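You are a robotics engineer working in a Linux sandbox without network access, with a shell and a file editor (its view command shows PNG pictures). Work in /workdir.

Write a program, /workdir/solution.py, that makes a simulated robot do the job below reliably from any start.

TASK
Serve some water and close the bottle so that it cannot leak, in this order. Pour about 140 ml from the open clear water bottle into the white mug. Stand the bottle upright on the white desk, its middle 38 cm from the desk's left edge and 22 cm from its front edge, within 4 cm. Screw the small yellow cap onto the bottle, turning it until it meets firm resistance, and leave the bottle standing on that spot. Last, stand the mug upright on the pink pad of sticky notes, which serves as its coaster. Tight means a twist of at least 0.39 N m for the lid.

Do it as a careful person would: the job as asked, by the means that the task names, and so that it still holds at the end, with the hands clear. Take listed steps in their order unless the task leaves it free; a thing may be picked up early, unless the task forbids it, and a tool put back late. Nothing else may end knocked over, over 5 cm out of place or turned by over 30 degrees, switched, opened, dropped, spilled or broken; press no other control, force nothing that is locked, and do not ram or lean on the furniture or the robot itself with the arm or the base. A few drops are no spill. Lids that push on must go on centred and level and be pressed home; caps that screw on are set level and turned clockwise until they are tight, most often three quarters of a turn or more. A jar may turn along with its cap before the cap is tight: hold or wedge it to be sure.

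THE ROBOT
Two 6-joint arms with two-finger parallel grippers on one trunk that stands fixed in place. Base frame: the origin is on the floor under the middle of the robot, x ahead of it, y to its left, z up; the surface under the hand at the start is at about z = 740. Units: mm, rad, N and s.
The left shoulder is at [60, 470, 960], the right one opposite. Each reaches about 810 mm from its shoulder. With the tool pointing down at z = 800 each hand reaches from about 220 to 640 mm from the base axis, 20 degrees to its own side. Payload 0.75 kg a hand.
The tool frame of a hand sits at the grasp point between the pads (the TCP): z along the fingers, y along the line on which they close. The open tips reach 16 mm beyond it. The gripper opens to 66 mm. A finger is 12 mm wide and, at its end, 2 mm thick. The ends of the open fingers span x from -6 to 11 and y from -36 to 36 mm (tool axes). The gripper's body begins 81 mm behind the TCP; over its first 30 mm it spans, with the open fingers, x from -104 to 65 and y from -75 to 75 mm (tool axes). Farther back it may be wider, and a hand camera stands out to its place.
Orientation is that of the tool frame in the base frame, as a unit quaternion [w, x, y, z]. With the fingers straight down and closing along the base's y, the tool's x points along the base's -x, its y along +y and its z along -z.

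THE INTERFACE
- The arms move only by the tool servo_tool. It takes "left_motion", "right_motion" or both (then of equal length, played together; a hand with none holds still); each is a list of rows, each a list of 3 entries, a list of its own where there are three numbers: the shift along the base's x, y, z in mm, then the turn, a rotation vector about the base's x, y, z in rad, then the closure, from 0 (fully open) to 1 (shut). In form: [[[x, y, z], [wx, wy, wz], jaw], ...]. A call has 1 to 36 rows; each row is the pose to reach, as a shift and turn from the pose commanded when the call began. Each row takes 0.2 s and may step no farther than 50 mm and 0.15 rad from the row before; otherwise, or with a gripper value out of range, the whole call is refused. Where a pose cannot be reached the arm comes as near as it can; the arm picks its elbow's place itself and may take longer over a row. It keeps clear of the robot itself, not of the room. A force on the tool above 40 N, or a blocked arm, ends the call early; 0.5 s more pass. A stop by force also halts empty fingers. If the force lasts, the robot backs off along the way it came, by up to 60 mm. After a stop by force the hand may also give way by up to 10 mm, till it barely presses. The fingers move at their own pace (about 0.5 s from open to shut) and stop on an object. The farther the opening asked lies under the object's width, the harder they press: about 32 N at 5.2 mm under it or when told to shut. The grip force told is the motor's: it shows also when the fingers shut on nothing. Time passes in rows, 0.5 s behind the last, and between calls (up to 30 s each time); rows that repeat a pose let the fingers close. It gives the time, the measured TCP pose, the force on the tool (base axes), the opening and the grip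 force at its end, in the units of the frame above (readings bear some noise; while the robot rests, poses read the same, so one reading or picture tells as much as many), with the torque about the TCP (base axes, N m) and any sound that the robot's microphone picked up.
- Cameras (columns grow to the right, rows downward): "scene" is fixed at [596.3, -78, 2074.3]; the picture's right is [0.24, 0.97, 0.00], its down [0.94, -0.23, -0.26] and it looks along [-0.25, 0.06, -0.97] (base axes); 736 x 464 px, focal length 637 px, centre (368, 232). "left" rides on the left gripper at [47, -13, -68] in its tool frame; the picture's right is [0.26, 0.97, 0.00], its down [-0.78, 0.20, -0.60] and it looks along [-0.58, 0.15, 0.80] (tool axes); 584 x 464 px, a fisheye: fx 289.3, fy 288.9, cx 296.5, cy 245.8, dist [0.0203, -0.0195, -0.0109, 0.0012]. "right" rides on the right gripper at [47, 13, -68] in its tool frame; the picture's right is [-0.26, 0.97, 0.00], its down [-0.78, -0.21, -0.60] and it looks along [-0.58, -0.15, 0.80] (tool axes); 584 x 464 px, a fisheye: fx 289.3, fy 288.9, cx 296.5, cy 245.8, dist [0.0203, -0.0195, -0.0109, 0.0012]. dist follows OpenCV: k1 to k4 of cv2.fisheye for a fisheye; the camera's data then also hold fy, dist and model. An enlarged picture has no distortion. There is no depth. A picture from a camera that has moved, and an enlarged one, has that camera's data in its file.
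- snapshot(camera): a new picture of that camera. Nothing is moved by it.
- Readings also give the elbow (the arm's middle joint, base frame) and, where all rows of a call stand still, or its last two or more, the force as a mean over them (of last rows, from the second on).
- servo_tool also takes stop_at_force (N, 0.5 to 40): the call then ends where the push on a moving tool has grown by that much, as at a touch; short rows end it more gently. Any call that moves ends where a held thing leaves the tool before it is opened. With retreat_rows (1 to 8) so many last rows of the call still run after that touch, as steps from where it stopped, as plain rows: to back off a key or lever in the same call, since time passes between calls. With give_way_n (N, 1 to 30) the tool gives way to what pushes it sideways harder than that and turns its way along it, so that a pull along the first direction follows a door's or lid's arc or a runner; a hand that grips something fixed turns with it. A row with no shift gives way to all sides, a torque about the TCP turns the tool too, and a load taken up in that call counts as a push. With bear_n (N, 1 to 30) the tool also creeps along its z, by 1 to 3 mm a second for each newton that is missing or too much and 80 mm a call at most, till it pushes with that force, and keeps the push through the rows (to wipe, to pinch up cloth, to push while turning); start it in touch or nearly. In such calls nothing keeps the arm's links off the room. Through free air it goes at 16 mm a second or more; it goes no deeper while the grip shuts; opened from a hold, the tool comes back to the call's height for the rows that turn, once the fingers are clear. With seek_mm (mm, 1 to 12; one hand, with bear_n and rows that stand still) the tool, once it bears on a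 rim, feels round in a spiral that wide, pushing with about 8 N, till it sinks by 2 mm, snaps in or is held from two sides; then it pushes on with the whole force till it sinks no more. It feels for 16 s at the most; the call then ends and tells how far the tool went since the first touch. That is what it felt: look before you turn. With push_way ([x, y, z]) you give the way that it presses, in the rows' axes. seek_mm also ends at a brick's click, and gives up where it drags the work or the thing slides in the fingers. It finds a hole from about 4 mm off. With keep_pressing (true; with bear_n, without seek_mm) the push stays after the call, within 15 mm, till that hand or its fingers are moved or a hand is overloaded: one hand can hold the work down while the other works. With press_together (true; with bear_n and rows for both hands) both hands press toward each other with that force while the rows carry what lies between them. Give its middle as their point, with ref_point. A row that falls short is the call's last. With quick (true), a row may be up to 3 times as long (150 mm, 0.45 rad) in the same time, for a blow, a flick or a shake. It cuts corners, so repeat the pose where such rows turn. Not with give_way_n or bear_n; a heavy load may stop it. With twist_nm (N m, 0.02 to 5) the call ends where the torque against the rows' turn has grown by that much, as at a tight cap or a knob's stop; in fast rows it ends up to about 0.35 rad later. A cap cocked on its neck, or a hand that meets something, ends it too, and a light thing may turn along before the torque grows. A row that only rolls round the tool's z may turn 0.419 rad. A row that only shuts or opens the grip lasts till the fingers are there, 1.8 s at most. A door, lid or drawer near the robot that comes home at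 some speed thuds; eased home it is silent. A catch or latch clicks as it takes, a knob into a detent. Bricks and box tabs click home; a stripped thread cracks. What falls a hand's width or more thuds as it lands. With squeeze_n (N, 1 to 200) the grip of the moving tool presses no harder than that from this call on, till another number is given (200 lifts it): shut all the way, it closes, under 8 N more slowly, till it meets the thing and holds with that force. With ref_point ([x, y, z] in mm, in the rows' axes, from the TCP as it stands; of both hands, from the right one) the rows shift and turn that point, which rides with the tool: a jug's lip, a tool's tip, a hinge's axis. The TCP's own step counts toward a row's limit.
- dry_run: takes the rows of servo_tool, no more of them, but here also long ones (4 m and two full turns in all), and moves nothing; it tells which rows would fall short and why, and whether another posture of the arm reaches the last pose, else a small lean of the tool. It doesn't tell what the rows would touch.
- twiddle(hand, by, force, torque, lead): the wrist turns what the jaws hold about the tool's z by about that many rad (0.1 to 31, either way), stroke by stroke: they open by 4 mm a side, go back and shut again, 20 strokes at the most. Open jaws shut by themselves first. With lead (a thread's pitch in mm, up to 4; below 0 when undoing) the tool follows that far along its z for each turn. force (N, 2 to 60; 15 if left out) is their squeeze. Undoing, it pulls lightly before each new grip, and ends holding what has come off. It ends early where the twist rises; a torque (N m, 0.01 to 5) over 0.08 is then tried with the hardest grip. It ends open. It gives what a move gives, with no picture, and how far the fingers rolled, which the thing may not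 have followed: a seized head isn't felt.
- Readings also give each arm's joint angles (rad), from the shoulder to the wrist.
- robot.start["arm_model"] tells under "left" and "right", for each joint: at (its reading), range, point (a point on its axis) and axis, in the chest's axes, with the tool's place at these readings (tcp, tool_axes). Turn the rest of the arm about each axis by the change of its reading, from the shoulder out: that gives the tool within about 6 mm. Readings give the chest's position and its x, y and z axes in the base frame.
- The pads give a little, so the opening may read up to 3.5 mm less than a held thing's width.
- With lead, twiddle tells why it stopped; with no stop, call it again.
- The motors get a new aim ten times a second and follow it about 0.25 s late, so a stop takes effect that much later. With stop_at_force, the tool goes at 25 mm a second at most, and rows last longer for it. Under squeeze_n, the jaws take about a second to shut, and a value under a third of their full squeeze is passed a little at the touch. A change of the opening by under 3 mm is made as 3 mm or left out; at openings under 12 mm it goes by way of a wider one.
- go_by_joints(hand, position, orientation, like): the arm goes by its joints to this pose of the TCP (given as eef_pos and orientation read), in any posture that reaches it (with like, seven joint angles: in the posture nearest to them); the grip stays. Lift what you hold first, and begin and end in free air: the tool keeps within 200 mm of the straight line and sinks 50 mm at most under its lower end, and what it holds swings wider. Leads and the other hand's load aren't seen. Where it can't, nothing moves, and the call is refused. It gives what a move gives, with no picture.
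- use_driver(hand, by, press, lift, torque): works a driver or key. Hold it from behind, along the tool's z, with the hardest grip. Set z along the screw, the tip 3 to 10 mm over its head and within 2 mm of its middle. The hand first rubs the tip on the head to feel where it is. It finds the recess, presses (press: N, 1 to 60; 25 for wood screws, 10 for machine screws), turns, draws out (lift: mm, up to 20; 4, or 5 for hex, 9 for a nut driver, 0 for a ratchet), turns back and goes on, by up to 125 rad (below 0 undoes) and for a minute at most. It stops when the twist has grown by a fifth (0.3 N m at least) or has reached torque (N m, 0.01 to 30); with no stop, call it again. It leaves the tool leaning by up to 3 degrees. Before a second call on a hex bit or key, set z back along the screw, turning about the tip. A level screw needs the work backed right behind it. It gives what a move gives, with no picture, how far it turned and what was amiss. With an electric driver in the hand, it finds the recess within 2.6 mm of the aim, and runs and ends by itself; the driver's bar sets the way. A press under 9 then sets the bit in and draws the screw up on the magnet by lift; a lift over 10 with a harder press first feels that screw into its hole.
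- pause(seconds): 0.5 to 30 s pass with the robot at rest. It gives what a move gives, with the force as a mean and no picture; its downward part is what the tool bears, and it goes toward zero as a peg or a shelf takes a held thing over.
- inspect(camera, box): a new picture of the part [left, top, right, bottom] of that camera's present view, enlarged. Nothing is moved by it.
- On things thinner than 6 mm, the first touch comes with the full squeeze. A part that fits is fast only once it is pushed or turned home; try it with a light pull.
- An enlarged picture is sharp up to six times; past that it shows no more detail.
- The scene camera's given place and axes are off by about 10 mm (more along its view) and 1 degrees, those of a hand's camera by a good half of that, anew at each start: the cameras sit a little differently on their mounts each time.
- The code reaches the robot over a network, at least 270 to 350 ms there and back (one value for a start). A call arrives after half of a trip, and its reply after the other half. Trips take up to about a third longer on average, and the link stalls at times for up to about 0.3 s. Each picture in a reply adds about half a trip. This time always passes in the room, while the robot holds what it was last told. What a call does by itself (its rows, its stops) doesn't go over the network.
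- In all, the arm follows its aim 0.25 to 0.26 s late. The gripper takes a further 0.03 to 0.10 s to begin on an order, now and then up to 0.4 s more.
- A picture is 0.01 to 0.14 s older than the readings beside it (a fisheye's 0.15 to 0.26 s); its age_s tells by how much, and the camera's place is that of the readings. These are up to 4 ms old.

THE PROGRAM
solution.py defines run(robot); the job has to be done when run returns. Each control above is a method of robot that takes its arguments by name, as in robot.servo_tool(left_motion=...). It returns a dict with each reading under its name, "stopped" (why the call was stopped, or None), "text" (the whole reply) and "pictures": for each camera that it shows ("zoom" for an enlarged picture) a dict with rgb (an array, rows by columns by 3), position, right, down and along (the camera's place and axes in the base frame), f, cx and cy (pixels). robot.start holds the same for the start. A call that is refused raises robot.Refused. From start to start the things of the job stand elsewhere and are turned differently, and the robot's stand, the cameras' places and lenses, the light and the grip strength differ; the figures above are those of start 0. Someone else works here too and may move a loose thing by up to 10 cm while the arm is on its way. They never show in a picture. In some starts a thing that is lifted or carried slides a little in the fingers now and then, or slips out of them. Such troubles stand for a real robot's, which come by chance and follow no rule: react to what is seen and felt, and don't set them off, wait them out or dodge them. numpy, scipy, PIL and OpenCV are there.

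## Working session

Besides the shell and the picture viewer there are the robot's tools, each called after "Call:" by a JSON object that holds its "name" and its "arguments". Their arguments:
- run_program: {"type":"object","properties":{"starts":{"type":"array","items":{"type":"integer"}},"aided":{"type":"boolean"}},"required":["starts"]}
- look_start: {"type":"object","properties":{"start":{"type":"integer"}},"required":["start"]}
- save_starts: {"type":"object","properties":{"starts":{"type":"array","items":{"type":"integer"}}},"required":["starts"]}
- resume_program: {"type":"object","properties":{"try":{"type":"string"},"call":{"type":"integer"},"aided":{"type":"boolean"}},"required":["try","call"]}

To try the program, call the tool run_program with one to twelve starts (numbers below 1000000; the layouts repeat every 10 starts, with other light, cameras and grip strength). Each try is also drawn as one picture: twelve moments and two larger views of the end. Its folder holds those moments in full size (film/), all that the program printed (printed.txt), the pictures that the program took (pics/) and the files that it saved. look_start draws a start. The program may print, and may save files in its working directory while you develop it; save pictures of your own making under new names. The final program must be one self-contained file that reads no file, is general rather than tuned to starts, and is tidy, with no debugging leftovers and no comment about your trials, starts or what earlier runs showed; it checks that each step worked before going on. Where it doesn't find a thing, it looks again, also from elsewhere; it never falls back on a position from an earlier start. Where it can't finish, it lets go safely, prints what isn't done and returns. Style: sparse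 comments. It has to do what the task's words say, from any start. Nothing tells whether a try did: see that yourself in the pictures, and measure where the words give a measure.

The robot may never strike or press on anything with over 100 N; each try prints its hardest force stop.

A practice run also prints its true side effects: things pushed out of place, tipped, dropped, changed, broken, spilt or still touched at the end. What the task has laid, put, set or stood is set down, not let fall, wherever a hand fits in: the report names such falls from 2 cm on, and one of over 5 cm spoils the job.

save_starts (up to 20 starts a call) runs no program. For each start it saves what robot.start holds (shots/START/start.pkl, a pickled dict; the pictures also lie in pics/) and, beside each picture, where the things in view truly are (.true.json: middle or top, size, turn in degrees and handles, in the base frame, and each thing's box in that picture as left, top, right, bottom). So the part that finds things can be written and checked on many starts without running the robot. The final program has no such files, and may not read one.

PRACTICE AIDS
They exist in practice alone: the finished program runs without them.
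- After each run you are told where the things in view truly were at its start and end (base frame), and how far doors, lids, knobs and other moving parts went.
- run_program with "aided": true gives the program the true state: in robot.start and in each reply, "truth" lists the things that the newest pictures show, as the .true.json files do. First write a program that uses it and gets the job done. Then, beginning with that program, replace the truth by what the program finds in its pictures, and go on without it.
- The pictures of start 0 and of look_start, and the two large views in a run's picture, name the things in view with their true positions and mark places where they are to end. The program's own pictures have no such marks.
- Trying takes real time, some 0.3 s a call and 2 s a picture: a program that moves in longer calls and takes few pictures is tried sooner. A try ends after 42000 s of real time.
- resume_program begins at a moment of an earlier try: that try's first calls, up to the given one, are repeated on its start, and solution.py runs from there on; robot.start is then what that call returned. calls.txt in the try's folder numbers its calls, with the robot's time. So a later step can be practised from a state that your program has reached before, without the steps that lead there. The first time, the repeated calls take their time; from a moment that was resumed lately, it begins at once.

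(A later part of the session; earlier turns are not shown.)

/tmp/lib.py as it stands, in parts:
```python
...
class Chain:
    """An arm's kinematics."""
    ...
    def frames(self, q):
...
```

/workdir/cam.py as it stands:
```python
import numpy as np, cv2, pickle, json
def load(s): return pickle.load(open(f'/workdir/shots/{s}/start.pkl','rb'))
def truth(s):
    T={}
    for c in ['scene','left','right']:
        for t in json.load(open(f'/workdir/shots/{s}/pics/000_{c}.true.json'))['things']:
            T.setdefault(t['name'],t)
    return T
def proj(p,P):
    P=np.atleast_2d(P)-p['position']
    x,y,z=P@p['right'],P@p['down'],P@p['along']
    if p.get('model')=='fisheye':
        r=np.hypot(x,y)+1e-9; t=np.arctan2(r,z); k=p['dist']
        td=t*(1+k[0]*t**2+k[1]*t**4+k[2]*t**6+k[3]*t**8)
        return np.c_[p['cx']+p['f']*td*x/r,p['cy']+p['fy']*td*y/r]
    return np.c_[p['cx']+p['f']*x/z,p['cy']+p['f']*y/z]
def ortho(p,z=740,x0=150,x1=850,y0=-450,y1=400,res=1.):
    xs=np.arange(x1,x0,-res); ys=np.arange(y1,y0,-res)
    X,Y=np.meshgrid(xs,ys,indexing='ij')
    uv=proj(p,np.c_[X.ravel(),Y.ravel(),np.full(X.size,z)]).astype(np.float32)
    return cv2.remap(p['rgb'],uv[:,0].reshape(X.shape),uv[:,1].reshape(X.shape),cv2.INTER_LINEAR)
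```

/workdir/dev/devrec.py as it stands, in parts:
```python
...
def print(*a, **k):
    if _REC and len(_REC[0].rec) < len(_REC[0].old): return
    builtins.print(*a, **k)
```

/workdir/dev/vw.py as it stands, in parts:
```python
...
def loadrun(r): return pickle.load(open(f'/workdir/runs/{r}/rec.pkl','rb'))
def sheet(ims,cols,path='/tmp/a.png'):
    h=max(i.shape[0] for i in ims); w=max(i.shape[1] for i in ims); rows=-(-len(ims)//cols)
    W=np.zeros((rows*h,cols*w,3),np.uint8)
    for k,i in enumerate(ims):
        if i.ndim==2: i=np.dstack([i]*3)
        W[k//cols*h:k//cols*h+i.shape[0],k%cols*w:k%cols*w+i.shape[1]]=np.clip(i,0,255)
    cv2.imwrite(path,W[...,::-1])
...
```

```bash
cd /workdir; cat dev/e4.py; cat dev/e8.py; cat dev/e9.py
```

```text
CAMERA = {"left": (np.array([48.7, -11.5, -68.0]), unit([-0.58, 0.15, 0.80])),
          "right": (np.array([48.7, 12.3, -67.5]), unit([-0.58, -0.15, 0.80]))}

def vantage(arm, target, distance, azimuth, pitch):
    R = tool_axes(azimuth, pitch)
    place, along = CAMERA[arm.side]
    return target - R @ (place + distance * along), R

def survey(robot, L, Rr, V):
    station(L, PARK['left'])
    views = []
    for arm in (Rr, L):
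        for spec in SURVEY[arm.side]:
            station(arm, spec)
            arm.call('pause', seconds=0.5)
            views.append(arm.look())
        station(arm, PARK[arm.side])
    ok = calibrate((L, Rr), views)
    print(len(ok), ok.mean(), [a.error / ERROR_SPREAD for a in (L, Rr)])
    V['survey'] = [dump(v) for v in views]
    return views

def run(robot):
    robot = Rec(robot)
    readings = dict(robot.start)
    L, a = Arm(robot, readings, 'left'), Arm(robot, readings, 'right')
    T = {t['name']: t for t in robot.start['truth']}
    V = {}
    def rep(tag, arm, p, R):
        tr = {t['name']: t for t in readings['truth']}
        print(tag, arm.pose()[0] - p, np.degrees(log(arm.pose()[1] @ R.T)), arm.read('contact_force'), arm.read('grip_width'), readings['stopped'], [tr[n] for n in ['water bottle'] if n in tr],
              [l for l in readings['text'].split('\n') if not l.startswith(('left', 'right_', 'right j', 'chest'))])
    try:
        survey(robot, L, a, V)
        B = np.array(T['water bottle']['centre']); M = np.array(T['mug']['centre']); M[2] = 835
        ring = np.r_[B[:2], 938.]
        az = bearing(B - a.chain.shoulder) - 27 * DEG
        sights = []
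        for k, pit in enumerate((62, 30)):
            p, R = vantage(a, ring, (230, 150)[k], az, pit * DEG)
            if k == 0:
                a.swing(a.posture(p + UP * 20, R, [.8, .3, 1.6, 0, 1, 0]))
            a.move(p, R); rep('look', a, p, R)
            v = a.zoom(ring, 35); V[f'ring{k}'] = dump(v)
            sights.append((v, yellow_outline(v, ring, 30)))
        ring, miss = fit_yellow(sights, ring, RING); print('ring', ring, miss)
        desk = ring[2] - 198.4
        foot = np.r_[ring[:2], desk]
        R = tool_axes(az, 20 * DEG)
        p = foot + UP * 165
        a.follow([(p - heading(az) * 70, R), (p, R)]); rep('around', a, p, R)
        for i in range(3):
            a.settle(p, R, tries=1, within=0.3); rep('settle', a, p, R)
        V['around'] = dump(a.look())
        p = foot + UP * 98
        a.move(p, R, step=10); rep('down', a, p, R)
        a.settle(p, R); rep('settle', a, p, R)
        V['down'] = dump(a.look())
        a.grip(1, rows=6, squeeze_n=18); rep('grip', a, p, R)
        p, R = a.pose()
        a.load = 0.28
        lipdir = heading(az + 90 * DEG); axis = np.cross(UP, lipdir)
        lip = foot + UP * 213 + lipdir * 11
        def pose(th):
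            W = rot(axis * th)
            back = 8 + 130 * max(0, 1 - th / (60 * DEG)) ** 1.5
            high = 22 + 190 * max(0, 1 - th / (85 * DEG)) ** 1.5
            return M - lipdir * back + UP * high + W @ (p - lip), W @ R
        a.move(p + UP * 90, R); rep('lift', a, p + UP * 90, R)
        V['lift'] = dump(a.look())
        pl, Rl = vantage(L, M - UP * 20, 260, az + 215 * DEG + 40 * DEG, 90 * DEG)
        L.swing(L.posture(pl, Rl, [.8, .3, 1.6, 0, 1, 0]))
        V['mug_empty'] = dump(L.zoom(M - UP * 20, 60))
        a.follow([pose(t * DEG) for t in range(0, 66, 5)]); rep('65', a, *pose(65 * DEG))
        for t in range(68, 96, 3):
            a.follow([pose((t - k) * DEG) for k in (2, 1, 0)]); rep(str(t), a, *pose(t * DEG))
            V[f'mug{t}'] = dump(L.zoom(M - UP * 5, 60))
            a.call('pause', seconds=2); rep('  pause', a, *pose(t * DEG))
            if t in (80, 89):
                V[f'hand{t}'] = dump(a.look()); V[f'left{t}'] = dump(L.look())
        a.follow([pose(t * DEG) for t in range(90, 40, -5)])
        V['mug_full'] = dump(L.zoom(M - UP * 20, 45))
        print('NEW', len(robot.rec))
        a.load = 0.14
        G = np.array([418., -80, desk]); 
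        a.follow([pose(t * DEG) for t in range(40, -1, -10)] + [(G + (p - foot) + UP * 60, R), (G + (p - foot) + UP * 8, R)]); rep('over', a, G + (p - foot) + UP * 8, R)
        a.move(G + (p - foot) - UP * 1.5, R, step=3); rep('placed', a, G + (p - foot), R)
        a.load = 0
        a.grip(0, rows=4); rep('open', a, G + (p - foot), R)
        a.follow([(G + UP * 170, R), (G + UP * 170 - heading(az) * 80, R)], step=15); rep('away', a, G + UP * 170 - heading(az) * 80, R)
        a.move(G + UP * 300 - heading(az) * 80, R)
        station(a, PARK['right'])
        for k, (azl, pit, d) in enumerate([(-60, 90, 200), (-20, 90, 200), (-90, 90, 200), (-50, 112, 190), (-50, 70, 200), (-40, 125, 170)]):
            try:
                pl, Rl = vantage(L, M - UP * 25, d, azl * DEG, pit * DEG)
                L.move(pl, Rl)
                V[f'full{k}'] = dump(L.zoom(M - UP * 35, 65))
            except Failed as e:
                print(e)
        L.move(L.pose()[0] + UP * 100 + [-50, 80, 0])
        station(L, PARK['left'])
        # cap
        C = np.r_[T['lid']['centre'][:2], desk + 6.5]
        Rc = tool_axes(60 * DEG, 90 * DEG)
        a.swing(a.posture(C + UP * 290, Rc, [.8, .3, 1.6, 0, 1.3, 0]))
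        a.grip(0.25)
        a.move(C + UP * 70, Rc)
        v = a.zoom(C, 28); V['cap'] = dump(v)
        C, miss = fit_yellow([(v, yellow_outline(v, C, 30))], C, CAP, spread=(30, 30, .3)); print('cap', C, miss)
        pc = np.r_[C[:2], desk + 16 + 3]
        a.move(pc + UP * 15, Rc); a.settle(pc + UP * 15, Rc)
        a.move(pc, Rc, step=5); rep('atcap', a, pc, Rc)
        a.settle(pc, Rc); rep('atcap', a, pc, Rc)
        V['cap_open'] = dump(a.look())
        a.grip(1, rows=6, squeeze_n=15); rep('capgrip', a, pc, Rc)
        V['cap_held0'] = dump(a.zoom(C, 28))
        pc, Rc = a.pose()
        a.move(pc + UP * 260, Rc); rep('caplift', a, pc + UP * 260, Rc)
        V['cap_held'] = dump(a.zoom(C + UP * 260, 28))
        print([t for t in readings['truth'] if t['name'] in ('lid',)], C, pc)
        print('END', len(robot.rec))
    finally:
        robot.save(V=V, err={x.side: x.error for x in (L, a)})

CAMERA = {"left": (np.array([48.7, -11.5, -68.0]), unit([-0.58, 0.15, 0.80])),
          "right": (np.array([48.7, 12.3, -67.5]), unit([-0.58, -0.15, 0.80]))}

def vantage(arm, target, distance, azimuth, pitch):
    R = tool_axes(azimuth, pitch)
    place, along = CAMERA[arm.side]
    return target - R @ (place + distance * along), R

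def survey(robot, L, Rr, V):
    station(L, PARK['left'])
    views = []
    for arm in (Rr, L):
        for spec in SURVEY[arm.side]:
            station(arm, spec)
            arm.call('pause', seconds=0.5)
            views.append(arm.look())
        station(arm, PARK[arm.side])
    ok = calibrate((L, Rr), views)
    print(len(ok), ok.mean(), [a.error / ERROR_SPREAD for a in (L, Rr)])
    V['survey'] = [dump(v) for v in views]
    return views

def run(robot):
    robot = Rec(robot)
    readings = dict(robot.start)
    L, a = Arm(robot, readings, 'left'), Arm(robot, readings, 'right')
    T = {t['name']: t for t in robot.start['truth']}
    V = {}
    def rep(tag, arm, p, R):
        if len(robot.rec) <= len(robot.old): return
        tr = {t['name']: t for t in readings['truth']}
        print(tag, arm.pose()[0] - p, np.degrees(log(arm.pose()[1] @ R.T)), arm.read('contact_force'), arm.read('grip_width'), readings['stopped'], 
              [l for l in readings['text'].split('\n') if not l.startswith(('left', 'right_', 'right j', 'chest'))])
    try:
        survey(robot, L, a, V)
        B = np.array(T['water bottle']['centre']); M = np.array(T['mug']['centre']); M[2] = 835
        ring = np.r_[B[:2], 938.]
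        az = bearing(B - a.chain.shoulder) - 27 * DEG
        sights = []
        for k, pit in enumerate((62, 30)):
            p, R = vantage(a, ring, (230, 150)[k], az, pit * DEG)
            if k == 0:
                a.swing(a.posture(p + UP * 20, R, [.8, .3, 1.6, 0, 1, 0]))
            a.move(p, R); rep('look', a, p, R)
            v = a.zoom(ring, 35); V[f'ring{k}'] = dump(v)
            sights.append((v, yellow_outline(v, ring, 30)))
        ring, miss = fit_yellow(sights, ring, RING0); print('ring', ring, miss)
        desk = ring[2] - 198.4
        foot = np.r_[ring[:2], desk]
        R = tool_axes(az, 20 * DEG)
        p = foot + UP * 165
        a.follow([(p - heading(az) * 70, R), (p, R)]); rep('around', a, p, R)
        for i in range(3):
            a.settle(p, R, tries=1, within=0.3); rep('settle', a, p, R)
        V['around'] = dump(a.look())
        p = foot + UP * 98
        a.move(p, R, step=10); rep('down', a, p, R)
        a.settle(p, R); rep('settle', a, p, R)
        V['down'] = dump(a.look())
        a.grip(1, rows=6, squeeze_n=18); rep('grip', a, p, R)
        p, R = a.pose()
        a.load = 0.28
        lipdir = heading(az + 90 * DEG); axis = np.cross(UP, lipdir)
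        lip = foot + UP * 213 + lipdir * 11
        def pose(th):
            W = rot(axis * th)
            back = 8 + 130 * max(0, 1 - th / (60 * DEG)) ** 1.5
            high = 22 + 190 * max(0, 1 - th / (85 * DEG)) ** 1.5
            return M - lipdir * back + UP * high + W @ (p - lip), W @ R
        a.move(p + UP * 90, R); rep('lift', a, p + UP * 90, R)
        V['lift'] = dump(a.look())
        pl, Rl = vantage(L, M - UP * 20, 260, az + 215 * DEG + 40 * DEG, 90 * DEG)
        L.swing(L.posture(pl, Rl, [.8, .3, 1.6, 0, 1, 0]))
        V['mug_empty'] = dump(L.zoom(M - UP * 20, 60))
        a.follow([pose(t * DEG) for t in range(0, 66, 5)]); rep('65', a, *pose(65 * DEG))
        for t in range(68, 96, 3):
            a.follow([pose((t - k) * DEG) for k in (2, 1, 0)]); rep(str(t), a, *pose(t * DEG))
            V[f'mug{t}'] = dump(L.zoom(M - UP * 5, 60))
            a.call('pause', seconds=2); rep('  pause', a, *pose(t * DEG))
            if t in (80, 89):
                V[f'hand{t}'] = dump(a.look()); V[f'left{t}'] = dump(L.look())
        a.follow([pose(t * DEG) for t in range(90, 40, -5)])
        V['mug_full'] = dump(L.zoom(M - UP * 20, 45))
        print('NEW', len(robot.rec))
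        a.load = 0.14
        G = np.array([418., -80, desk]); 
        a.follow([pose(t * DEG) for t in range(40, -1, -10)] + [(G + (p - foot) + UP * 60, R), (G + (p - foot) + UP * 8, R)]); rep('over', a, G + (p - foot) + UP * 8, R)
        a.move(G + (p - foot) - UP * 1.5, R, step=3); rep('placed', a, G + (p - foot), R)
        a.load = 0
        a.grip(0, rows=4); rep('open', a, G + (p - foot), R)
        a.follow([(G + UP * 170, R), (G + UP * 170 - heading(az) * 80, R)], step=15); rep('away', a, G + UP * 170 - heading(az) * 80, R)
        a.move(G + UP * 300 - heading(az) * 80, R)
        station(a, PARK['right'])
        for k, (azl, pit, d) in enumerate([(-60, 90, 200), (-20, 90, 200), (-90, 90, 200), (-50, 112, 190), (-50, 70, 200), (-40, 125, 170)]):
            try:
                pl, Rl = vantage(L, M - UP * 25, d, azl * DEG, pit * DEG)
                L.move(pl, Rl)
                V[f'full{k}'] = dump(L.zoom(M - UP * 35, 65))
            except Failed as e:
                print(e)
        L.move(L.pose()[0] + UP * 100 + [-50, 80, 0])
        station(L, PARK['left'])
        # cap
        C = np.r_[T['lid']['centre'][:2], desk + 6.5]
        Rc = tool_axes(60 * DEG, 90 * DEG)
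        a.swing(a.posture(C + UP * 290, Rc, [.8, .3, 1.6, 0, 1.3, 0]))
        a.grip(0.25)
        a.move(C + UP * 70, Rc)
        v = a.zoom(C, 28); V['cap'] = dump(v)
        C, miss = fit_yellow([(v, yellow_outline(v, C, 30))], C, CAP0, spread=(30, 30, .3)); print('cap', C, miss)
        pc = np.r_[C[:2], desk + 16 + 3]
        a.move(pc + UP * 15, Rc); a.settle(pc + UP * 15, Rc)
        a.move(pc, Rc, step=5); rep('atcap', a, pc, Rc)
        a.settle(pc, Rc); rep('atcap', a, pc, Rc)
        V['cap_open'] = dump(a.look())
        a.grip(1, rows=6, squeeze_n=15); rep('capgrip', a, pc, Rc)
        V['cap_held0'] = dump(a.zoom(C, 28))
        pc, Rc = a.pose()
        a.move(pc + UP * 260, Rc); rep('caplift', a, pc + UP * 260, Rc)
        V['cap_held'] = dump(a.zoom(C + UP * 260, 28))
        print([t for t in readings['truth'] if t['name'] in ('lid',)], C, pc)
        print('END', len(robot.rec))
        def tr(n): return [(t['centre'], t['yaw'], t['tilt']) for t in readings['truth'] if t['name'] == n]
        def txt(): return [l for l in readings['text'].split('\n') if not l.startswith(('left', 'right_', 'right j', 'chest'))]
        ring = np.array([421., -80, desk + 198.4])
        azl = -20 * DEG
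        a.move(np.array([330., -380, 1060]), Rc)
        sights = []
        for k, pit in enumerate((55, 30)):
            p, R = vantage(L, ring, (230, 150)[k], azl, pit * DEG)
            if k == 0:
                L.swing(L.posture(p + UP * 20, R, [.8, .3, 1.6, 0, 1, 0]))
            L.move(p, R); rep('look', L, p, R)
            v = L.zoom(ring, 35); V[f'lring{k}'] = dump(v)
            sights.append((v, yellow_outline(v, ring, 30)))
        ring, miss = fit_yellow(sights, ring, RING0); print('ring', ring, miss)
        foot = np.r_[ring[:2], desk]
        R = tool_axes(azl, 15 * DEG)
        p = foot + UP * 170
        L.follow([(p - heading(azl) * 60, R), (p, R)]); rep('around', L, p, R)
        L.settle(p, R, tries=2)
        p = foot + UP * 105
        L.move(p, R, step=10); rep('down', L, p, R)
        L.settle(p, R); rep('settle', L, p, R)
        L.grip(1, rows=6, squeeze_n=20); rep('grip', L, p, R)
        print('HELD', len(robot.rec))
        def trim(arm, point, within=0.4, tries=4):
            aim, extra = arm.chain.ik(*arm.aim, arm.read_joints()), np.zeros(2)
            for _ in range(tries):
                tip, R = arm.pose()
                miss = R[:, :2].T @ (point - tip)
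                print('   trim', miss, R[:, 2] @ (point - tip))
                if norm(miss) < within:
                    break
                q = arm.read_joints()
                _, _, axes, points = arm.chain.frames(arm.joints())
                change = np.linalg.solve(R[:, :2].T @ np.cross(axes[3:5], tip - points[3:5]).T, miss)
                way = np.where(np.abs(change) > 0.06 * DEG, np.sign(change), 0)
                middle, half = arm.friction(q)
                extra = np.where(extra * way > 0, extra, 0)
                aim[3:5] = q[3:5] + change + middle[3:5] + way * half[3:5] * 0.9 + extra
                arm.send([arm.chain.fk(aim)] * 2)
                extra += (q[3:5] + change - arm.read_joints()[3:5]) * 0.7
        off = np.array([0, 0, 12.3])
        a.move(ring + UP * 60 + [-50, -50, 0], Rc)
        found = []
        for k, azs in enumerate(((-43,), (47, 137))):
            p = ring + UP * 30 + UP * 12.3
            Rc = tool_axes(azs[-1] * DEG, 90 * DEG)
            a.follow([(p, tool_axes(z * DEG, 90 * DEG)) for z in azs], turn=0.14); rep('over', a, p, Rc)
            v = a.zoom(ring + UP * 10, 35); V[f'over{k}'] = dump(v)
            found.append(locate([v], yellowness, lambda s: cylinder_outline(s, RING), ring, (6, 6, 0))); print(found[-1])
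        ring = (found[0][0] + found[1][0]) / 2; print('ring', ring)
        Rc = tool_axes(157 * DEG, 90 * DEG)
        p = ring + UP * (14.6 + 6.5 + 2 + 12.3)
        a.move(p, Rc, step=3); trim(a, p); rep('above', a, p, Rc)
        V['above'] = dump(a.zoom(ring + UP * 10, 35)); print(tr('lid'), tr('water bottle'))
        print('ABOVE', len(robot.rec))
        a.move(np.r_[a.pose()[0][:2], p[2] - 11], step=1.5); rep('lower', a, p, Rc)
        V['lower'] = dump(a.zoom(ring + UP * 10, 35)); print(tr('lid'), tr('water bottle'))
        print('ON', len(robot.rec))
        a.grip(1, squeeze_n=30)
        for k in range(7):
            pt, Rt = a.pose()
            a.follow([(pt - UP * 1.0, rot(-UP * 35 * DEG) @ Rt)], turn=0.08, twist_nm=0.6); rep('turn', a, p, Rc); print(a.read('torque'), np.degrees(a.read_joints()[5]), L.read('torque'))
            V[f'tw{k}'] = dump(a.zoom(ring + UP * 10, 35)); print(tr('lid'), tr('water bottle'))
            if readings['stopped']: break
        print('TURNED', len(robot.rec))
    finally:
        robot.save(V=V, err={x.side: x.error for x in (L, a)})

CAMERA = {"left": (np.array([48.7, -11.5, -68.0]), unit([-0.58, 0.15, 0.80])),
          "right": (np.array([48.7, 12.3, -67.5]), unit([-0.58, -0.15, 0.80]))}

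def vantage(arm, target, distance, azimuth, pitch):
    R = tool_axes(azimuth, pitch)
    place, along = CAMERA[arm.side]
    return target - R @ (place + distance * along), R

def survey(robot, L, Rr, V):
    station(L, PARK['left'])
    views = []
    for arm in (Rr, L):
        for spec in SURVEY[arm.side]:
            station(arm, spec)
            arm.call('pause', seconds=0.5)
            views.append(arm.look())
        station(arm, PARK[arm.side])
    ok = calibrate((L, Rr), views)
    print(len(ok), ok.mean(), [a.error / ERROR_SPREAD for a in (L, Rr)])
    V['survey'] = [dump(v) for v in views]
    return views

def run(robot):
    robot = Rec(robot)
    readings = dict(robot.start)
    L, a = Arm(robot, readings, 'left'), Arm(robot, readings, 'right')
    T = {t['name']: t for t in robot.start['truth']}
    V = {}
    def rep(tag, arm, p, R):
        if len(robot.rec) <= len(robot.old): return
        tr = {t['name']: t for t in readings['truth']}
        print(tag, arm.pose()[0] - p, np.degrees(log(arm.pose()[1] @ R.T)), arm.read('contact_force'), arm.read('grip_width'), readings['stopped'], 
              [l for l in readings['text'].split('\n') if not l.startswith(('left', 'right_', 'right j', 'chest'))])
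    try:
        survey(robot, L, a, V)
        B = np.array(T['water bottle']['centre']); M = np.array(T['mug']['centre']); M[2] = 835
        ring = np.r_[B[:2], 938.]
        az = bearing(B - a.chain.shoulder) - 27 * DEG
        sights = []
        for k, pit in enumerate((62, 30)):
            p, R = vantage(a, ring, (230, 150)[k], az, pit * DEG)
            if k == 0:
                a.swing(a.posture(p + UP * 20, R, [.8, .3, 1.6, 0, 1, 0]))
            a.move(p, R); rep('look', a, p, R)
            v = a.zoom(ring, 35); V[f'ring{k}'] = dump(v)
            sights.append((v, yellow_outline(v, ring, 30)))
        ring, miss = fit_yellow(sights, ring, RING0); print('ring', ring, miss)
        desk = ring[2] - 198.4
        foot = np.r_[ring[:2], desk]
        R = tool_axes(az, 20 * DEG)
        p = foot + UP * 165
        a.follow([(p - heading(az) * 70, R), (p, R)]); rep('around', a, p, R)
        for i in range(3):
            a.settle(p, R, tries=1, within=0.3); rep('settle', a, p, R)
        V['around'] = dump(a.look())
        p = foot + UP * 98
        a.move(p, R, step=10); rep('down', a, p, R)
        a.settle(p, R); rep('settle', a, p, R)
        V['down'] = dump(a.look())
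        a.grip(1, rows=6, squeeze_n=18); rep('grip', a, p, R)
        p, R = a.pose()
        a.load = 0.28
        lipdir = heading(az + 90 * DEG); axis = np.cross(UP, lipdir)
        lip = foot + UP * 213 + lipdir * 11
        def pose(th):
            W = rot(axis * th)
            back = 8 + 130 * max(0, 1 - th / (60 * DEG)) ** 1.5
            high = 22 + 190 * max(0, 1 - th / (85 * DEG)) ** 1.5
            return M - lipdir * back + UP * high + W @ (p - lip), W @ R
        a.move(p + UP * 90, R); rep('lift', a, p + UP * 90, R)
        V['lift'] = dump(a.look())
        pl, Rl = vantage(L, M - UP * 20, 260, az + 215 * DEG + 40 * DEG, 90 * DEG)
        L.swing(L.posture(pl, Rl, [.8, .3, 1.6, 0, 1, 0]))
        V['mug_empty'] = dump(L.zoom(M - UP * 20, 60))
        a.follow([pose(t * DEG) for t in range(0, 66, 5)]); rep('65', a, *pose(65 * DEG))
        for t in range(68, 96, 3):
            a.follow([pose((t - k) * DEG) for k in (2, 1, 0)]); rep(str(t), a, *pose(t * DEG))
            V[f'mug{t}'] = dump(L.zoom(M - UP * 5, 60))
            a.call('pause', seconds=2); rep('  pause', a, *pose(t * DEG))
            if t in (80, 89):
                V[f'hand{t}'] = dump(a.look()); V[f'left{t}'] = dump(L.look())
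        a.follow([pose(t * DEG) for t in range(90, 40, -5)])
        V['mug_full'] = dump(L.zoom(M - UP * 20, 45))
        print('NEW', len(robot.rec))
        a.load = 0.14
        G = np.array([418., -80, desk]); 
        a.follow([pose(t * DEG) for t in range(40, -1, -10)] + [(G + (p - foot) + UP * 60, R), (G + (p - foot) + UP * 8, R)]); rep('over', a, G + (p - foot) + UP * 8, R)
        a.move(G + (p - foot) - UP * 1.5, R, step=3); rep('placed', a, G + (p - foot), R)
        a.load = 0
        a.grip(0, rows=4); rep('open', a, G + (p - foot), R)
        a.follow([(G + UP * 170, R), (G + UP * 170 - heading(az) * 80, R)], step=15); rep('away', a, G + UP * 170 - heading(az) * 80, R)
        a.move(G + UP * 300 - heading(az) * 80, R)
        station(a, PARK['right'])
        for k, (azl, pit, d) in enumerate([(-60, 90, 200), (-20, 90, 200), (-90, 90, 200), (-50, 112, 190), (-50, 70, 200), (-40, 125, 170)]):
            try:
                pl, Rl = vantage(L, M - UP * 25, d, azl * DEG, pit * DEG)
                L.move(pl, Rl)
                V[f'full{k}'] = dump(L.zoom(M - UP * 35, 65))
            except Failed as e:
                print(e)
        L.move(L.pose()[0] + UP * 100 + [-50, 80, 0])
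        station(L, PARK['left'])
        # cap
        C = np.r_[T['lid']['centre'][:2], desk + 6.5]
        Rc = tool_axes(60 * DEG, 90 * DEG)
        a.swing(a.posture(C + UP * 290, Rc, [.8, .3, 1.6, 0, 1.3, 0]))
        a.grip(0.25)
        a.move(C + UP * 70, Rc)
        v = a.zoom(C, 28); V['cap'] = dump(v)
        C, miss = fit_yellow([(v, yellow_outline(v, C, 30))], C, CAP0, spread=(30, 30, .3)); print('cap', C, miss)
        pc = np.r_[C[:2], desk + 16 + 3]
        a.move(pc + UP * 15, Rc); a.settle(pc + UP * 15, Rc)
        a.move(pc, Rc, step=5); rep('atcap', a, pc, Rc)
        a.settle(pc, Rc); rep('atcap', a, pc, Rc)
        V['cap_open'] = dump(a.look())
        a.grip(1, rows=6, squeeze_n=15); rep('capgrip', a, pc, Rc)
        V['cap_held0'] = dump(a.zoom(C, 28))
        pc, Rc = a.pose()
        a.move(pc + UP * 260, Rc); rep('caplift', a, pc + UP * 260, Rc)
        V['cap_held'] = dump(a.zoom(C + UP * 260, 28))
        print([t for t in readings['truth'] if t['name'] in ('lid',)], C, pc)
        print('END', len(robot.rec))
        def tr(n): return [(t['centre'], t['yaw'], t['tilt']) for t in readings['truth'] if t['name'] == n]
        def txt(): return [l for l in readings['text'].split('\n') if not l.startswith(('left', 'right_', 'right j', 'chest'))]
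        ring = np.array([421., -80, desk + 198.4])
        azl = -20 * DEG
        a.move(np.array([330., -380, 1060]), Rc)
        sights = []
        for k, pit in enumerate((55, 30)):
            p, R = vantage(L, ring, (230, 150)[k], azl, pit * DEG)
            if k == 0:
                L.swing(L.posture(p + UP * 20, R, [.8, .3, 1.6, 0, 1, 0]))
            L.move(p, R); rep('look', L, p, R)
            v = L.zoom(ring, 35); V[f'lring{k}'] = dump(v)
            sights.append((v, yellow_outline(v, ring, 30)))
        ring, miss = fit_yellow(sights, ring, RING0); print('ring', ring, miss)
        foot = np.r_[ring[:2], desk]
        R = tool_axes(azl, 15 * DEG)
        p = foot + UP * 170
        L.follow([(p - heading(azl) * 60, R), (p, R)]); rep('around', L, p, R)
        L.settle(p, R, tries=2)
        p = foot + UP * 105
        L.move(p, R, step=10); rep('down', L, p, R)
        L.settle(p, R); rep('settle', L, p, R)
        L.grip(1, rows=6, squeeze_n=20); rep('grip', L, p, R)
        print('HELD', len(robot.rec))
        def trim(arm, point, within=0.4, tries=4):
            aim, extra = arm.chain.ik(*arm.aim, arm.read_joints()), np.zeros(2)
            for _ in range(tries):
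                tip, R = arm.pose()
                miss = R[:, :2].T @ (point - tip)
                print('   trim', miss, R[:, 2] @ (point - tip))
                if norm(miss) < within:
                    break
                q = arm.read_joints()
                _, _, axes, points = arm.chain.frames(arm.joints())
                change = np.linalg.solve(R[:, :2].T @ np.cross(axes[3:5], tip - points[3:5]).T, miss)
                way = np.where(np.abs(change) > 0.06 * DEG, np.sign(change), 0)
                middle, half = arm.friction(q)
                extra = np.where(extra * way > 0, extra, 0)
                aim[3:5] = q[3:5] + change + middle[3:5] + way * half[3:5] * 0.9 + extra
                arm.send([arm.chain.fk(aim)] * 2)
                extra += (q[3:5] + change - arm.read_joints()[3:5]) * 0.7
        off = np.array([0, 0, 12.3])
        a.move(ring + UP * 60 + [-50, -50, 0], Rc)
        found = []
        for k, azs in enumerate(((-43,), (47, 137))):
            p = ring + UP * 30 + UP * 12.3
            Rc = tool_axes(azs[-1] * DEG, 90 * DEG)
            a.follow([(p, tool_axes(z * DEG, 90 * DEG)) for z in azs], turn=0.14); rep('over', a, p, Rc)
            v = a.zoom(ring + UP * 10, 35); V[f'over{k}'] = dump(v)
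            found.append(locate([v], yellowness, lambda s: cylinder_outline(s, RING), ring, (6, 6, 0))); print(found[-1])
        ring = (found[0][0] + found[1][0]) / 2; print('ring', ring)
        Rc = tool_axes(157 * DEG, 90 * DEG)
        p = ring + UP * (14.6 + 6.5 + 2 + 12.3)
        a.move(p, Rc, step=3); trim(a, p); rep('above', a, p, Rc)
        V['above'] = dump(a.zoom(ring + UP * 10, 35)); print(tr('lid'), tr('water bottle'))
        print('ABOVE', len(robot.rec))
        a.move(np.r_[a.pose()[0][:2], p[2] - 11], step=1.5); rep('lower', a, p, Rc)
        V['lower'] = dump(a.zoom(ring + UP * 10, 35)); print(tr('lid'), tr('water bottle'))
        print('ON', len(robot.rec))
        a.grip(1, squeeze_n=30)
        for k in range(7):
            pt, Rt = a.pose()
            a.follow([(pt - UP * 1.0, rot(-UP * 35 * DEG) @ Rt)], turn=0.08, twist_nm=0.6); rep('turn', a, p, Rc); print(a.read('torque'), np.degrees(a.read_joints()[5]), L.read('torque'))
            V[f'tw{k}'] = dump(a.zoom(ring + UP * 10, 35)); print(tr('lid'), tr('water bottle'))
            if readings['stopped']: break
        print('TURNED', len(robot.rec))
        a.grip(0.3); rep('open', a, p, Rc)
        pt, Rt = a.pose()
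        a.follow([(pt, rot(UP * z * DEG) @ Rt) for z in (100, 200)], turn=0.14); rep('back', a, p, Rc)
        V['back'] = dump(a.zoom(ring + UP * 10, 35)); print(tr('lid'), tr('water bottle'))
        a.grip(1, rows=5, squeeze_n=32); rep('shut', a, p, Rc); print(a.read('grip_force'))
        print('REGRIP', len(robot.rec))
        pt, Rt = a.pose()
        for k in range(16):
            a.follow([(pt - UP * 0.1 * k, rot(-UP * 12 * DEG * (k + 1)) @ Rt)], turn=0.05); rep('turn', a, p, Rc); print(a.read('torque'), np.degrees(a.read_joints()[5]), np.degrees(a.chain.ik(*a.aim, a.read_joints())[5]), L.read('torque'))
            V[f'tx{k}'] = dump(a.zoom(ring + UP * 10, 35)); print(tr('lid'), tr('water bottle'))
            if readings['stopped']: break
    finally:
        robot.save(V=V, err={x.side: x.error for x in (L, a)})
```

View /workdir/start0/pics/000_scene.png

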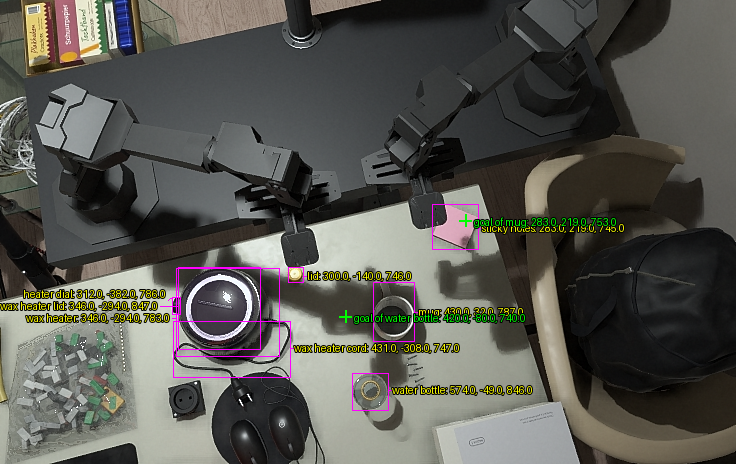

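```bash
cd /workdir; python3 -c "
import sys; sys.path.insert(0,'dev')
from vw import *
d=loadrun('008_start0')
V=d['V']
print(V.keys())
sheet([cv2.resize(v['rgb'],None,fx=.6,fy=.6) for v in V['survey']],5)
import json
print(json.dumps(json.load(open('shots/0/pics/000_scene.true.json')))[:3000])
"
```

```text
dict_keys(['survey', 'ring0', 'ring1', 'around', 'down', 'lift', 'mug_empty', 'mug68', 'mug71', 'mug74', 'mug77', 'mug80', 'hand80', 'left80', 'mug83', 'mug86', 'mug89', 'hand89', 'left89', 'mug92', 'mug95', 'mug_full', 'full0', 'full1', 'full2', 'full4', 'cap', 'cap_open', 'cap_held0', 'cap_held'])
{"time_s": 0.0, "things": [{"name": "water bottle", "centre": [574.0, -49.0, 846.0], "size": [64.0, 64.0, 213.0], "yaw": 119.0, "tilt": 0, "foot_top_z": [740.0, 953.0], "box": [352, 373, 388, 410]}, {"name": "mug", "centre": [430.0, 32.0, 787.0], "size": [116.0, 78.0, 95.0], "yaw": -179.0, "tilt": 0, "foot_top_z": [740.0, 835.0], "handles": [[377.0, 31.0, 795.0]], "box": [373, 282, 414, 341]}, {"name": "white desk top", "top": [580.0, -550.0, 740.0], "size": [1640.0, 720.0], "yaw": -90.0}, {"name": "sticky notes", "centre": [283.0, 219.0, 745.0], "size": [76.0, 76.0, 10.0], "yaw": 142.0, "tilt": 0, "foot_top_z": [740.0, 750.0], "box": [432, 204, 478, 249]}, {"name": "wax heater lid", "centre": [346.0, -294.0, 847.0], "size": [155.0, 155.0, 40.0], "yaw": -90.0, "tilt": 0, "foot_top_z": [827.0, 866.0], "box": [178, 267, 260, 349]}, {"name": "lid", "centre": [300.0, -140.0, 746.0], "size": [32.0, 32.0, 13.0], "yaw": -90.0, "tilt": 0, "foot_top_z": [740.0, 753.0], "box": [288, 267, 303, 282]}, {"name": "wax heater", "centre": [346.0, -294.0, 783.0], "size": [176.0, 176.0, 87.0], "yaw": -90.0, "tilt": 0, "foot_top_z": [740.0, 827.0], "box": [176, 268, 279, 356]}, {"name": "heater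 dial", "centre": [312.0, -382.0, 786.0], "handles": [[312.0, -383.0, 786.0]], "moves": "turns", "axis": [0.36, 0.93, 0.0], "pivot": [315.0, -375.0, 786.0], "now": 0.0, "shut_open": [0.0, 240.0], "box": [172, 297, 180, 314]}, {"name": "wax heater cord", "centre": [431.0, -308.0, 747.0], "corners": [[455.0, -205.0, 750.0], [397.0, -182.0, 756.0], [394.0, -410.0, 743.0], [424.0, -406.0, 744.0]], "top_z": 758.0, "box": [173, 321, 290, 377]}]}
```

View /tmp/a.png

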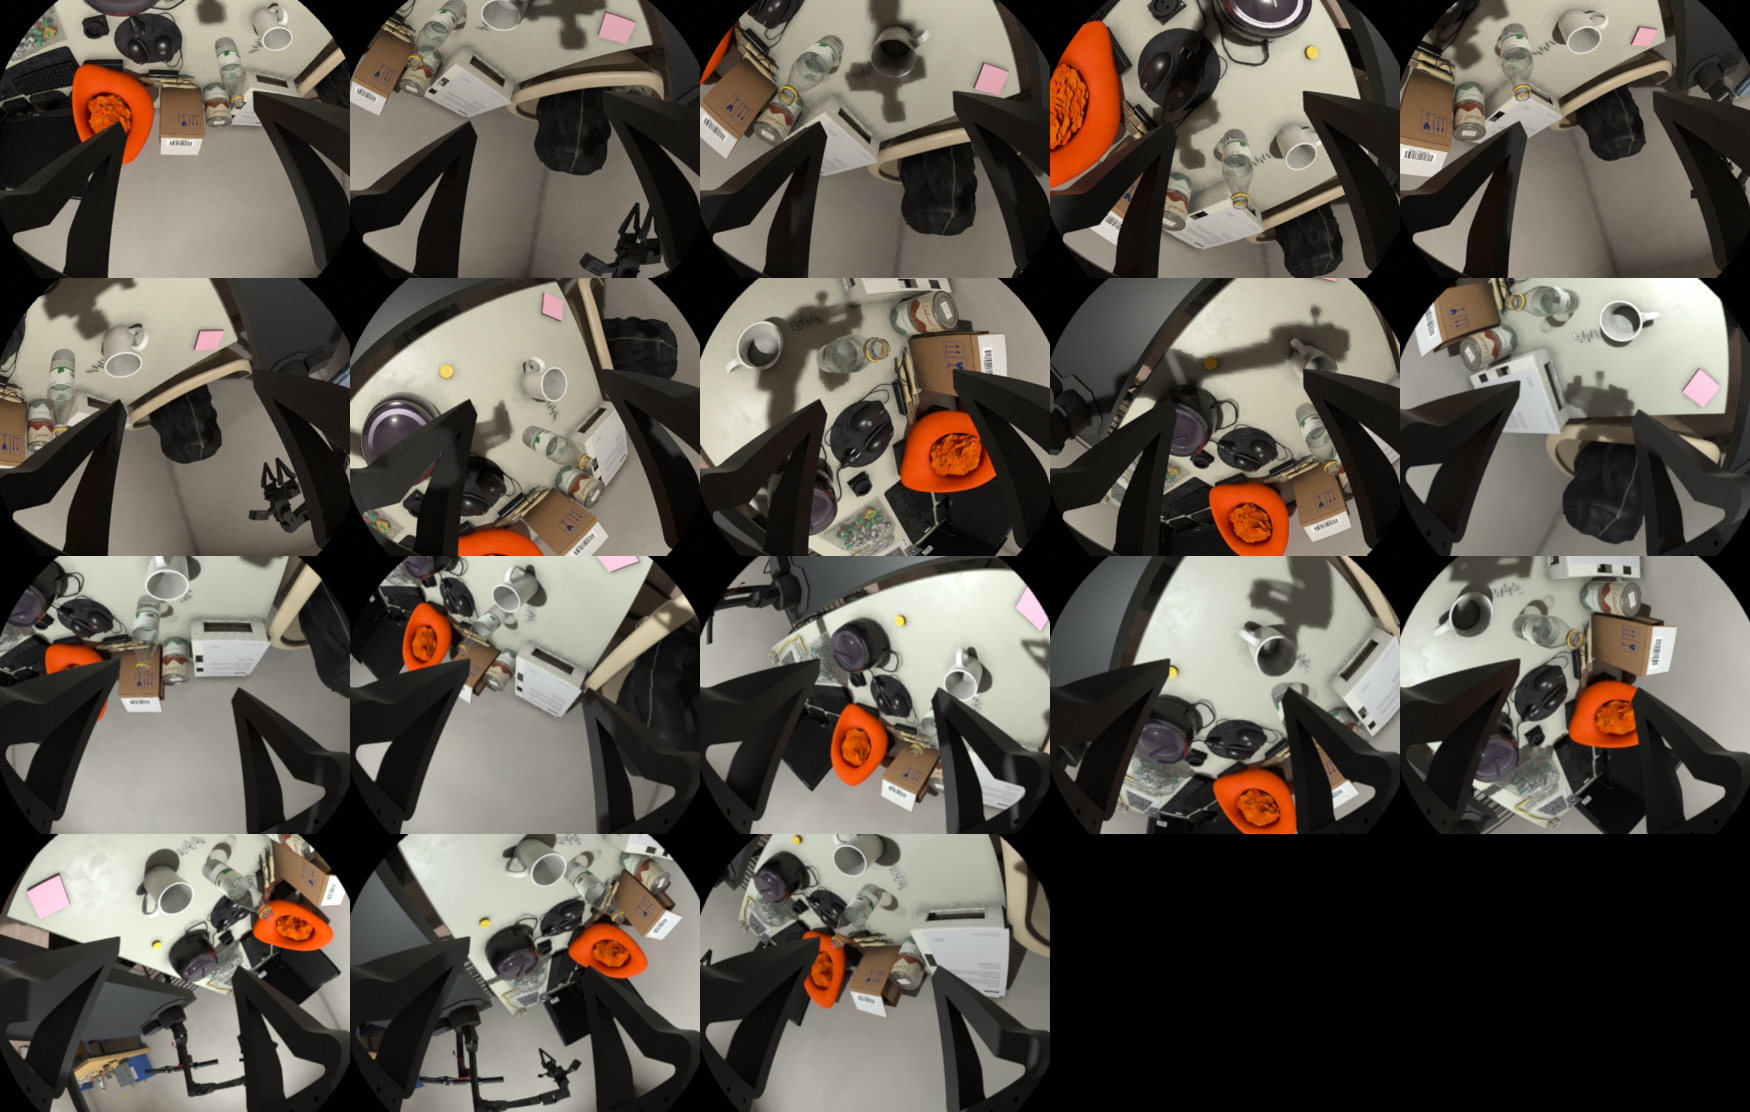

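```bash
cd /workdir; python3 -c "
import sys; sys.path.insert(0,'dev')
from vw import *
import cam
for s in range(0,20):
    st=cam.load(s)
    print(s, st['chest position'], st['chest axes'][0], st['chest axes'][2], [t for n,t in cam.truth(s).items() if 'desk' in n][:1])
for s in (0,3):
  st=cam.load(s)
  for side in ('left','right'):
    c=Chain(st,side)
    p,R,ax,pt=c.frames(np.zeros(6)); print(side,p,R.round(4).tolist(),ax.round(4).tolist(),pt.round(1).tolist())
print(st['arm_model']['left'])
print(st.keys())
"

```

```text
0 [-0.0, 0.1, 960.0] [1.0, -0.0002, 0.0] [0.0, 0.0, 1.0] [{'name': 'white desk top', 'top': [580.0, -550.0, 740.0], 'size': [1640.0, 720.0], 'yaw': -90.0}]
1 [0.1, -0.1, 959.9] [1.0, 0.0, 0.0] [0.0, 0.0, 1.0] []
2 [-0.0, 0.1, 959.8] [1.0, 0.0, 0.0] [0.0, 0.0, 1.0] [{'name': 'white desk top', 'top': [580.0, -600.0, 740.0], 'size': [1640.0, 720.0], 'yaw': -90.0}]
3 [-0.0, 0.1, 960.1] [1.0, 0.0, 0.0] [0.0, 0.0, 1.0] [{'name': 'white desk top', 'top': [580.0, -600.0, 740.0], 'size': [1640.0, 720.0], 'yaw': -90.0}]
4 [-0.1, 0.1, 960.0] [1.0, -0.0002, 0.0] [0.0, 0.0, 1.0] [{'name': 'white desk top', 'top': [580.0, -500.0, 740.0], 'size': [1640.0, 720.0], 'yaw': -90.0}]
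5 [-0.1, -0.1, 960.0] [1.0, -0.0002, 0.0] [0.0, 0.0, 1.0] [{'name': 'white desk top', 'top': [580.0, -550.0, 740.0], 'size': [1640.0, 720.0], 'yaw': -90.0}]
6 [0.0, 0.1, 960.1] [1.0, -0.0002, 0.0] [0.0, 0.0, 1.0] []
7 [0.1, -0.2, 959.9] [1.0, -0.0002, 0.0] [0.0, 0.0, 1.0] [{'name': 'white desk top', 'top': [580.0, -550.0, 740.0], 'size': [1640.0, 720.0], 'yaw': -90.0}]
8 [-0.0, -0.0, 960.1] [1.0, 0.0, 0.0] [0.0, 0.0, 1.0] [{'name': 'white desk top', 'top': [630.0, -500.0, 740.0], 'size': [1640.0, 720.0], 'yaw': -90.0}]
9 [0.1, -0.3, 959.9] [1.0, 0.0, 0.0] [0.0, 0.0, 1.0] [{'name': 'white desk top', 'top': [630.0, -550.0, 740.0], 'size': [1640.0, 720.0], 'yaw': -90.0}]
10 [0.1, 0.0, 960.0] [1.0, -0.0002, 0.0] [0.0, 0.0, 1.0] []
11 [-0.1, -0.0, 960.0] [1.0, -0.0002, 0.0] [0.0, 0.0, 1.0] [{'name': 'white desk top', 'top': [580.0, -550.0, 740.0], 'size': [1640.0, 720.0], 'yaw': -90.0}]
12 [-0.1, 0.1, 959.9] [1.0, 0.0, 0.0] [0.0, 0.0, 1.0] []
13 [0.1, 0.0, 960.2] [1.0, 0.0, 0.0] [0.0, 0.0, 1.0] []
14 [0.1, -0.0, 960.0] [1.0, -0.0002, 0.0] [0.0, 0.0, 1.0] [{'name': 'white desk top', 'top': [580.0, -500.0, 740.0], 'size': [1640.0, 720.0], 'yaw': -90.0}]
15 [-0.0, -0.1, 960.0] [1.0, 0.0, 0.0] [0.0, 0.0, 1.0] [{'name': 'white desk top', 'top': [580.0, -550.0, 740.0], 'size': [1640.0, 720.0], 'yaw': -90.0}]
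16 [0.0, 0.3, 960.0] [1.0, 0.0, 0.0] [0.0, 0.0, 1.0] [{'name': 'white desk top', 'top': [580.0, -600.0, 740.0], 'size': [1640.0, 720.0], 'yaw': -90.0}]
17 [0.1, -0.1, 960.0] [1.0, -0.0002, 0.0] [0.0, 0.0, 1.0] [{'name': 'white desk top', 'top': [580.0, -550.0, 740.0], 'size': [1640.0, 720.0], 'yaw': -90.0}]
18 [0.0, -0.1, 960.1] [1.0, -0.0002, 0.0] [0.0, 0.0, 1.0] [{'name': 'white desk top', 'top': [630.0, -500.0, 740.0], 'size': [1640.0, 720.0], 'yaw': -90.0}]
19 [-0.1, -0.0, 960.0] [1.0, 0.0, 0.0] [0.0, 0.0, 1.0] [{'name': 'white desk top', 'top': [630.0, -550.0, 740.0], 'size': [1640.0, 720.0], 'yaw': -90.0}]
left [ 119.57  470.1  1759.7 ] [[1.0, 0.001, -0.0008], [-0.001, 1.0, 0.0001], [0.0008, -0.0001, 1.0]] [[0.0, 0.0, -1.0], [0.0002, 1.0, 0.0], [0.0002, 1.0, 0.0], [0.0, -0.0001, -1.0], [0.0002, 1.0, -0.0001], [0.0001, -0.0001, -1.0]] [[60.1, 470.1, 911.9], [60.1, 470.1, 960.0], [119.7, 470.1, 1259.9], [119.7, 470.1, 1460.0], [119.6, 470.0, 1560.0], [119.6, 470.1, 1664.7]]
right [ 119.33 -469.85 1759.68] [[1.0, -0.0006, -0.0007], [0.0006, 1.0, 0.0], [0.0007, -0.0, 1.0]] [[0.0, 0.0, 1.0], [0.0002, 1.0, 0.0], [0.0002, 1.0, 0.0], [0.0001, 0.0, 1.0], [0.0002, 1.0, -0.0], [0.0001, 0.0, 1.0]] [[59.9, -469.9, 912.0], [59.9, -469.9, 960.0], [119.5, -469.9, 1260.0], [119.5, -469.9, 1460.0], [119.5, -469.9, 1560.0], [119.5, -469.9, 1664.7]]
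left [ 119.56  470.16 1759.83] [[1.0, 0.0007, -0.0007], [-0.0007, 1.0, -0.0], [0.0007, 0.0, 1.0]] [[0.0, 0.0, -1.0], [-0.0001, 1.0, 0.0], [-0.0001, 1.0, -0.0], [-0.0001, 0.0, -1.0], [-0.0001, 1.0, 0.0], [-0.0001, 0.0, -1.0]] [[60.0, 470.1, 912.0], [60.0, 470.1, 960.1], [119.5, 470.1, 1260.1], [119.6, 470.0, 1460.1], [119.6, 470.2, 1560.1], [119.6, 470.1, 1664.8]]
right [ 119.55 -469.85 1759.83] [[1.0, -0.0007, -0.0008], [0.0007, 1.0, 0.0], [0.0008, -0.0, 1.0]] [[0.0, 0.0, 1.0], [0.0001, 1.0, 0.0], [0.0001, 1.0, -0.0], [0.0, -0.0, 1.0], [0.0001, 1.0, 0.0], [0.0, 0.0, 1.0]] [[60.0, -469.9, 912.1], [60.0, -469.9, 960.1], [119.6, -469.9, 1260.1], [119.6, -469.9, 1460.1], [119.5, -469.9, 1560.1], [119.6, -469.9, 1664.8]]
{'at': [1.07076, 0.40073, 0.0, 1.01997, -0.00087, 1.73398, 1.06936], 'range': [[-3.05433, 3.05433], [-1.81514, 1.22173], [0.0, 0.0], [0.03491, 3.10669], [-3.05433, 3.05433], [-1.8326, 2.19911], [-3.05433, 3.05433]], 'point': [[60.0, 470.0, -48.1], [60.0, 470.0, 0.0], [60.0, 470.0, 0.0], [142.4, 319.2, 253.0], [237.2, 145.6, 282.9], [284.7, 58.9, 297.8], [284.1, 60.1, 193.1]], 'axis': [[0.0, 0.0, -1.0], [0.8775, 0.4795, 0.0], [0.0, 0.0, 0.0], [0.8775, 0.4795, 0.0], [-0.4741, 0.8677, -0.1494], [0.8775, 0.4796, 0.0009], [0.0055, -0.012, 0.9999]], 'slides': [False, False, False, False, False, False, False], 'tcp': [283.6, 61.3, 98.1], 'tool_axes': [[-1.0, 0.0004, 0.0047], [0.0005, 0.9999, 0.012], [-0.0047, 0.012, -0.9999]]}
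dict_keys(['stopped', 'text', 'time', 'left_eef_pos', 'left_orientation', 'left_contact_force', 'left_torque', 'left_grip_width', 'left_grip_force', 'left_joint angles', 'left_elbow', 'right_eef_pos', 'right_orientation', 'right_contact_force', 'right_torque', 'right_grip_width', 'right_grip_force', 'right_joint angles', 'right_elbow', 'chest position', 'chest axes', 'pictures', 'arm_model'])
```

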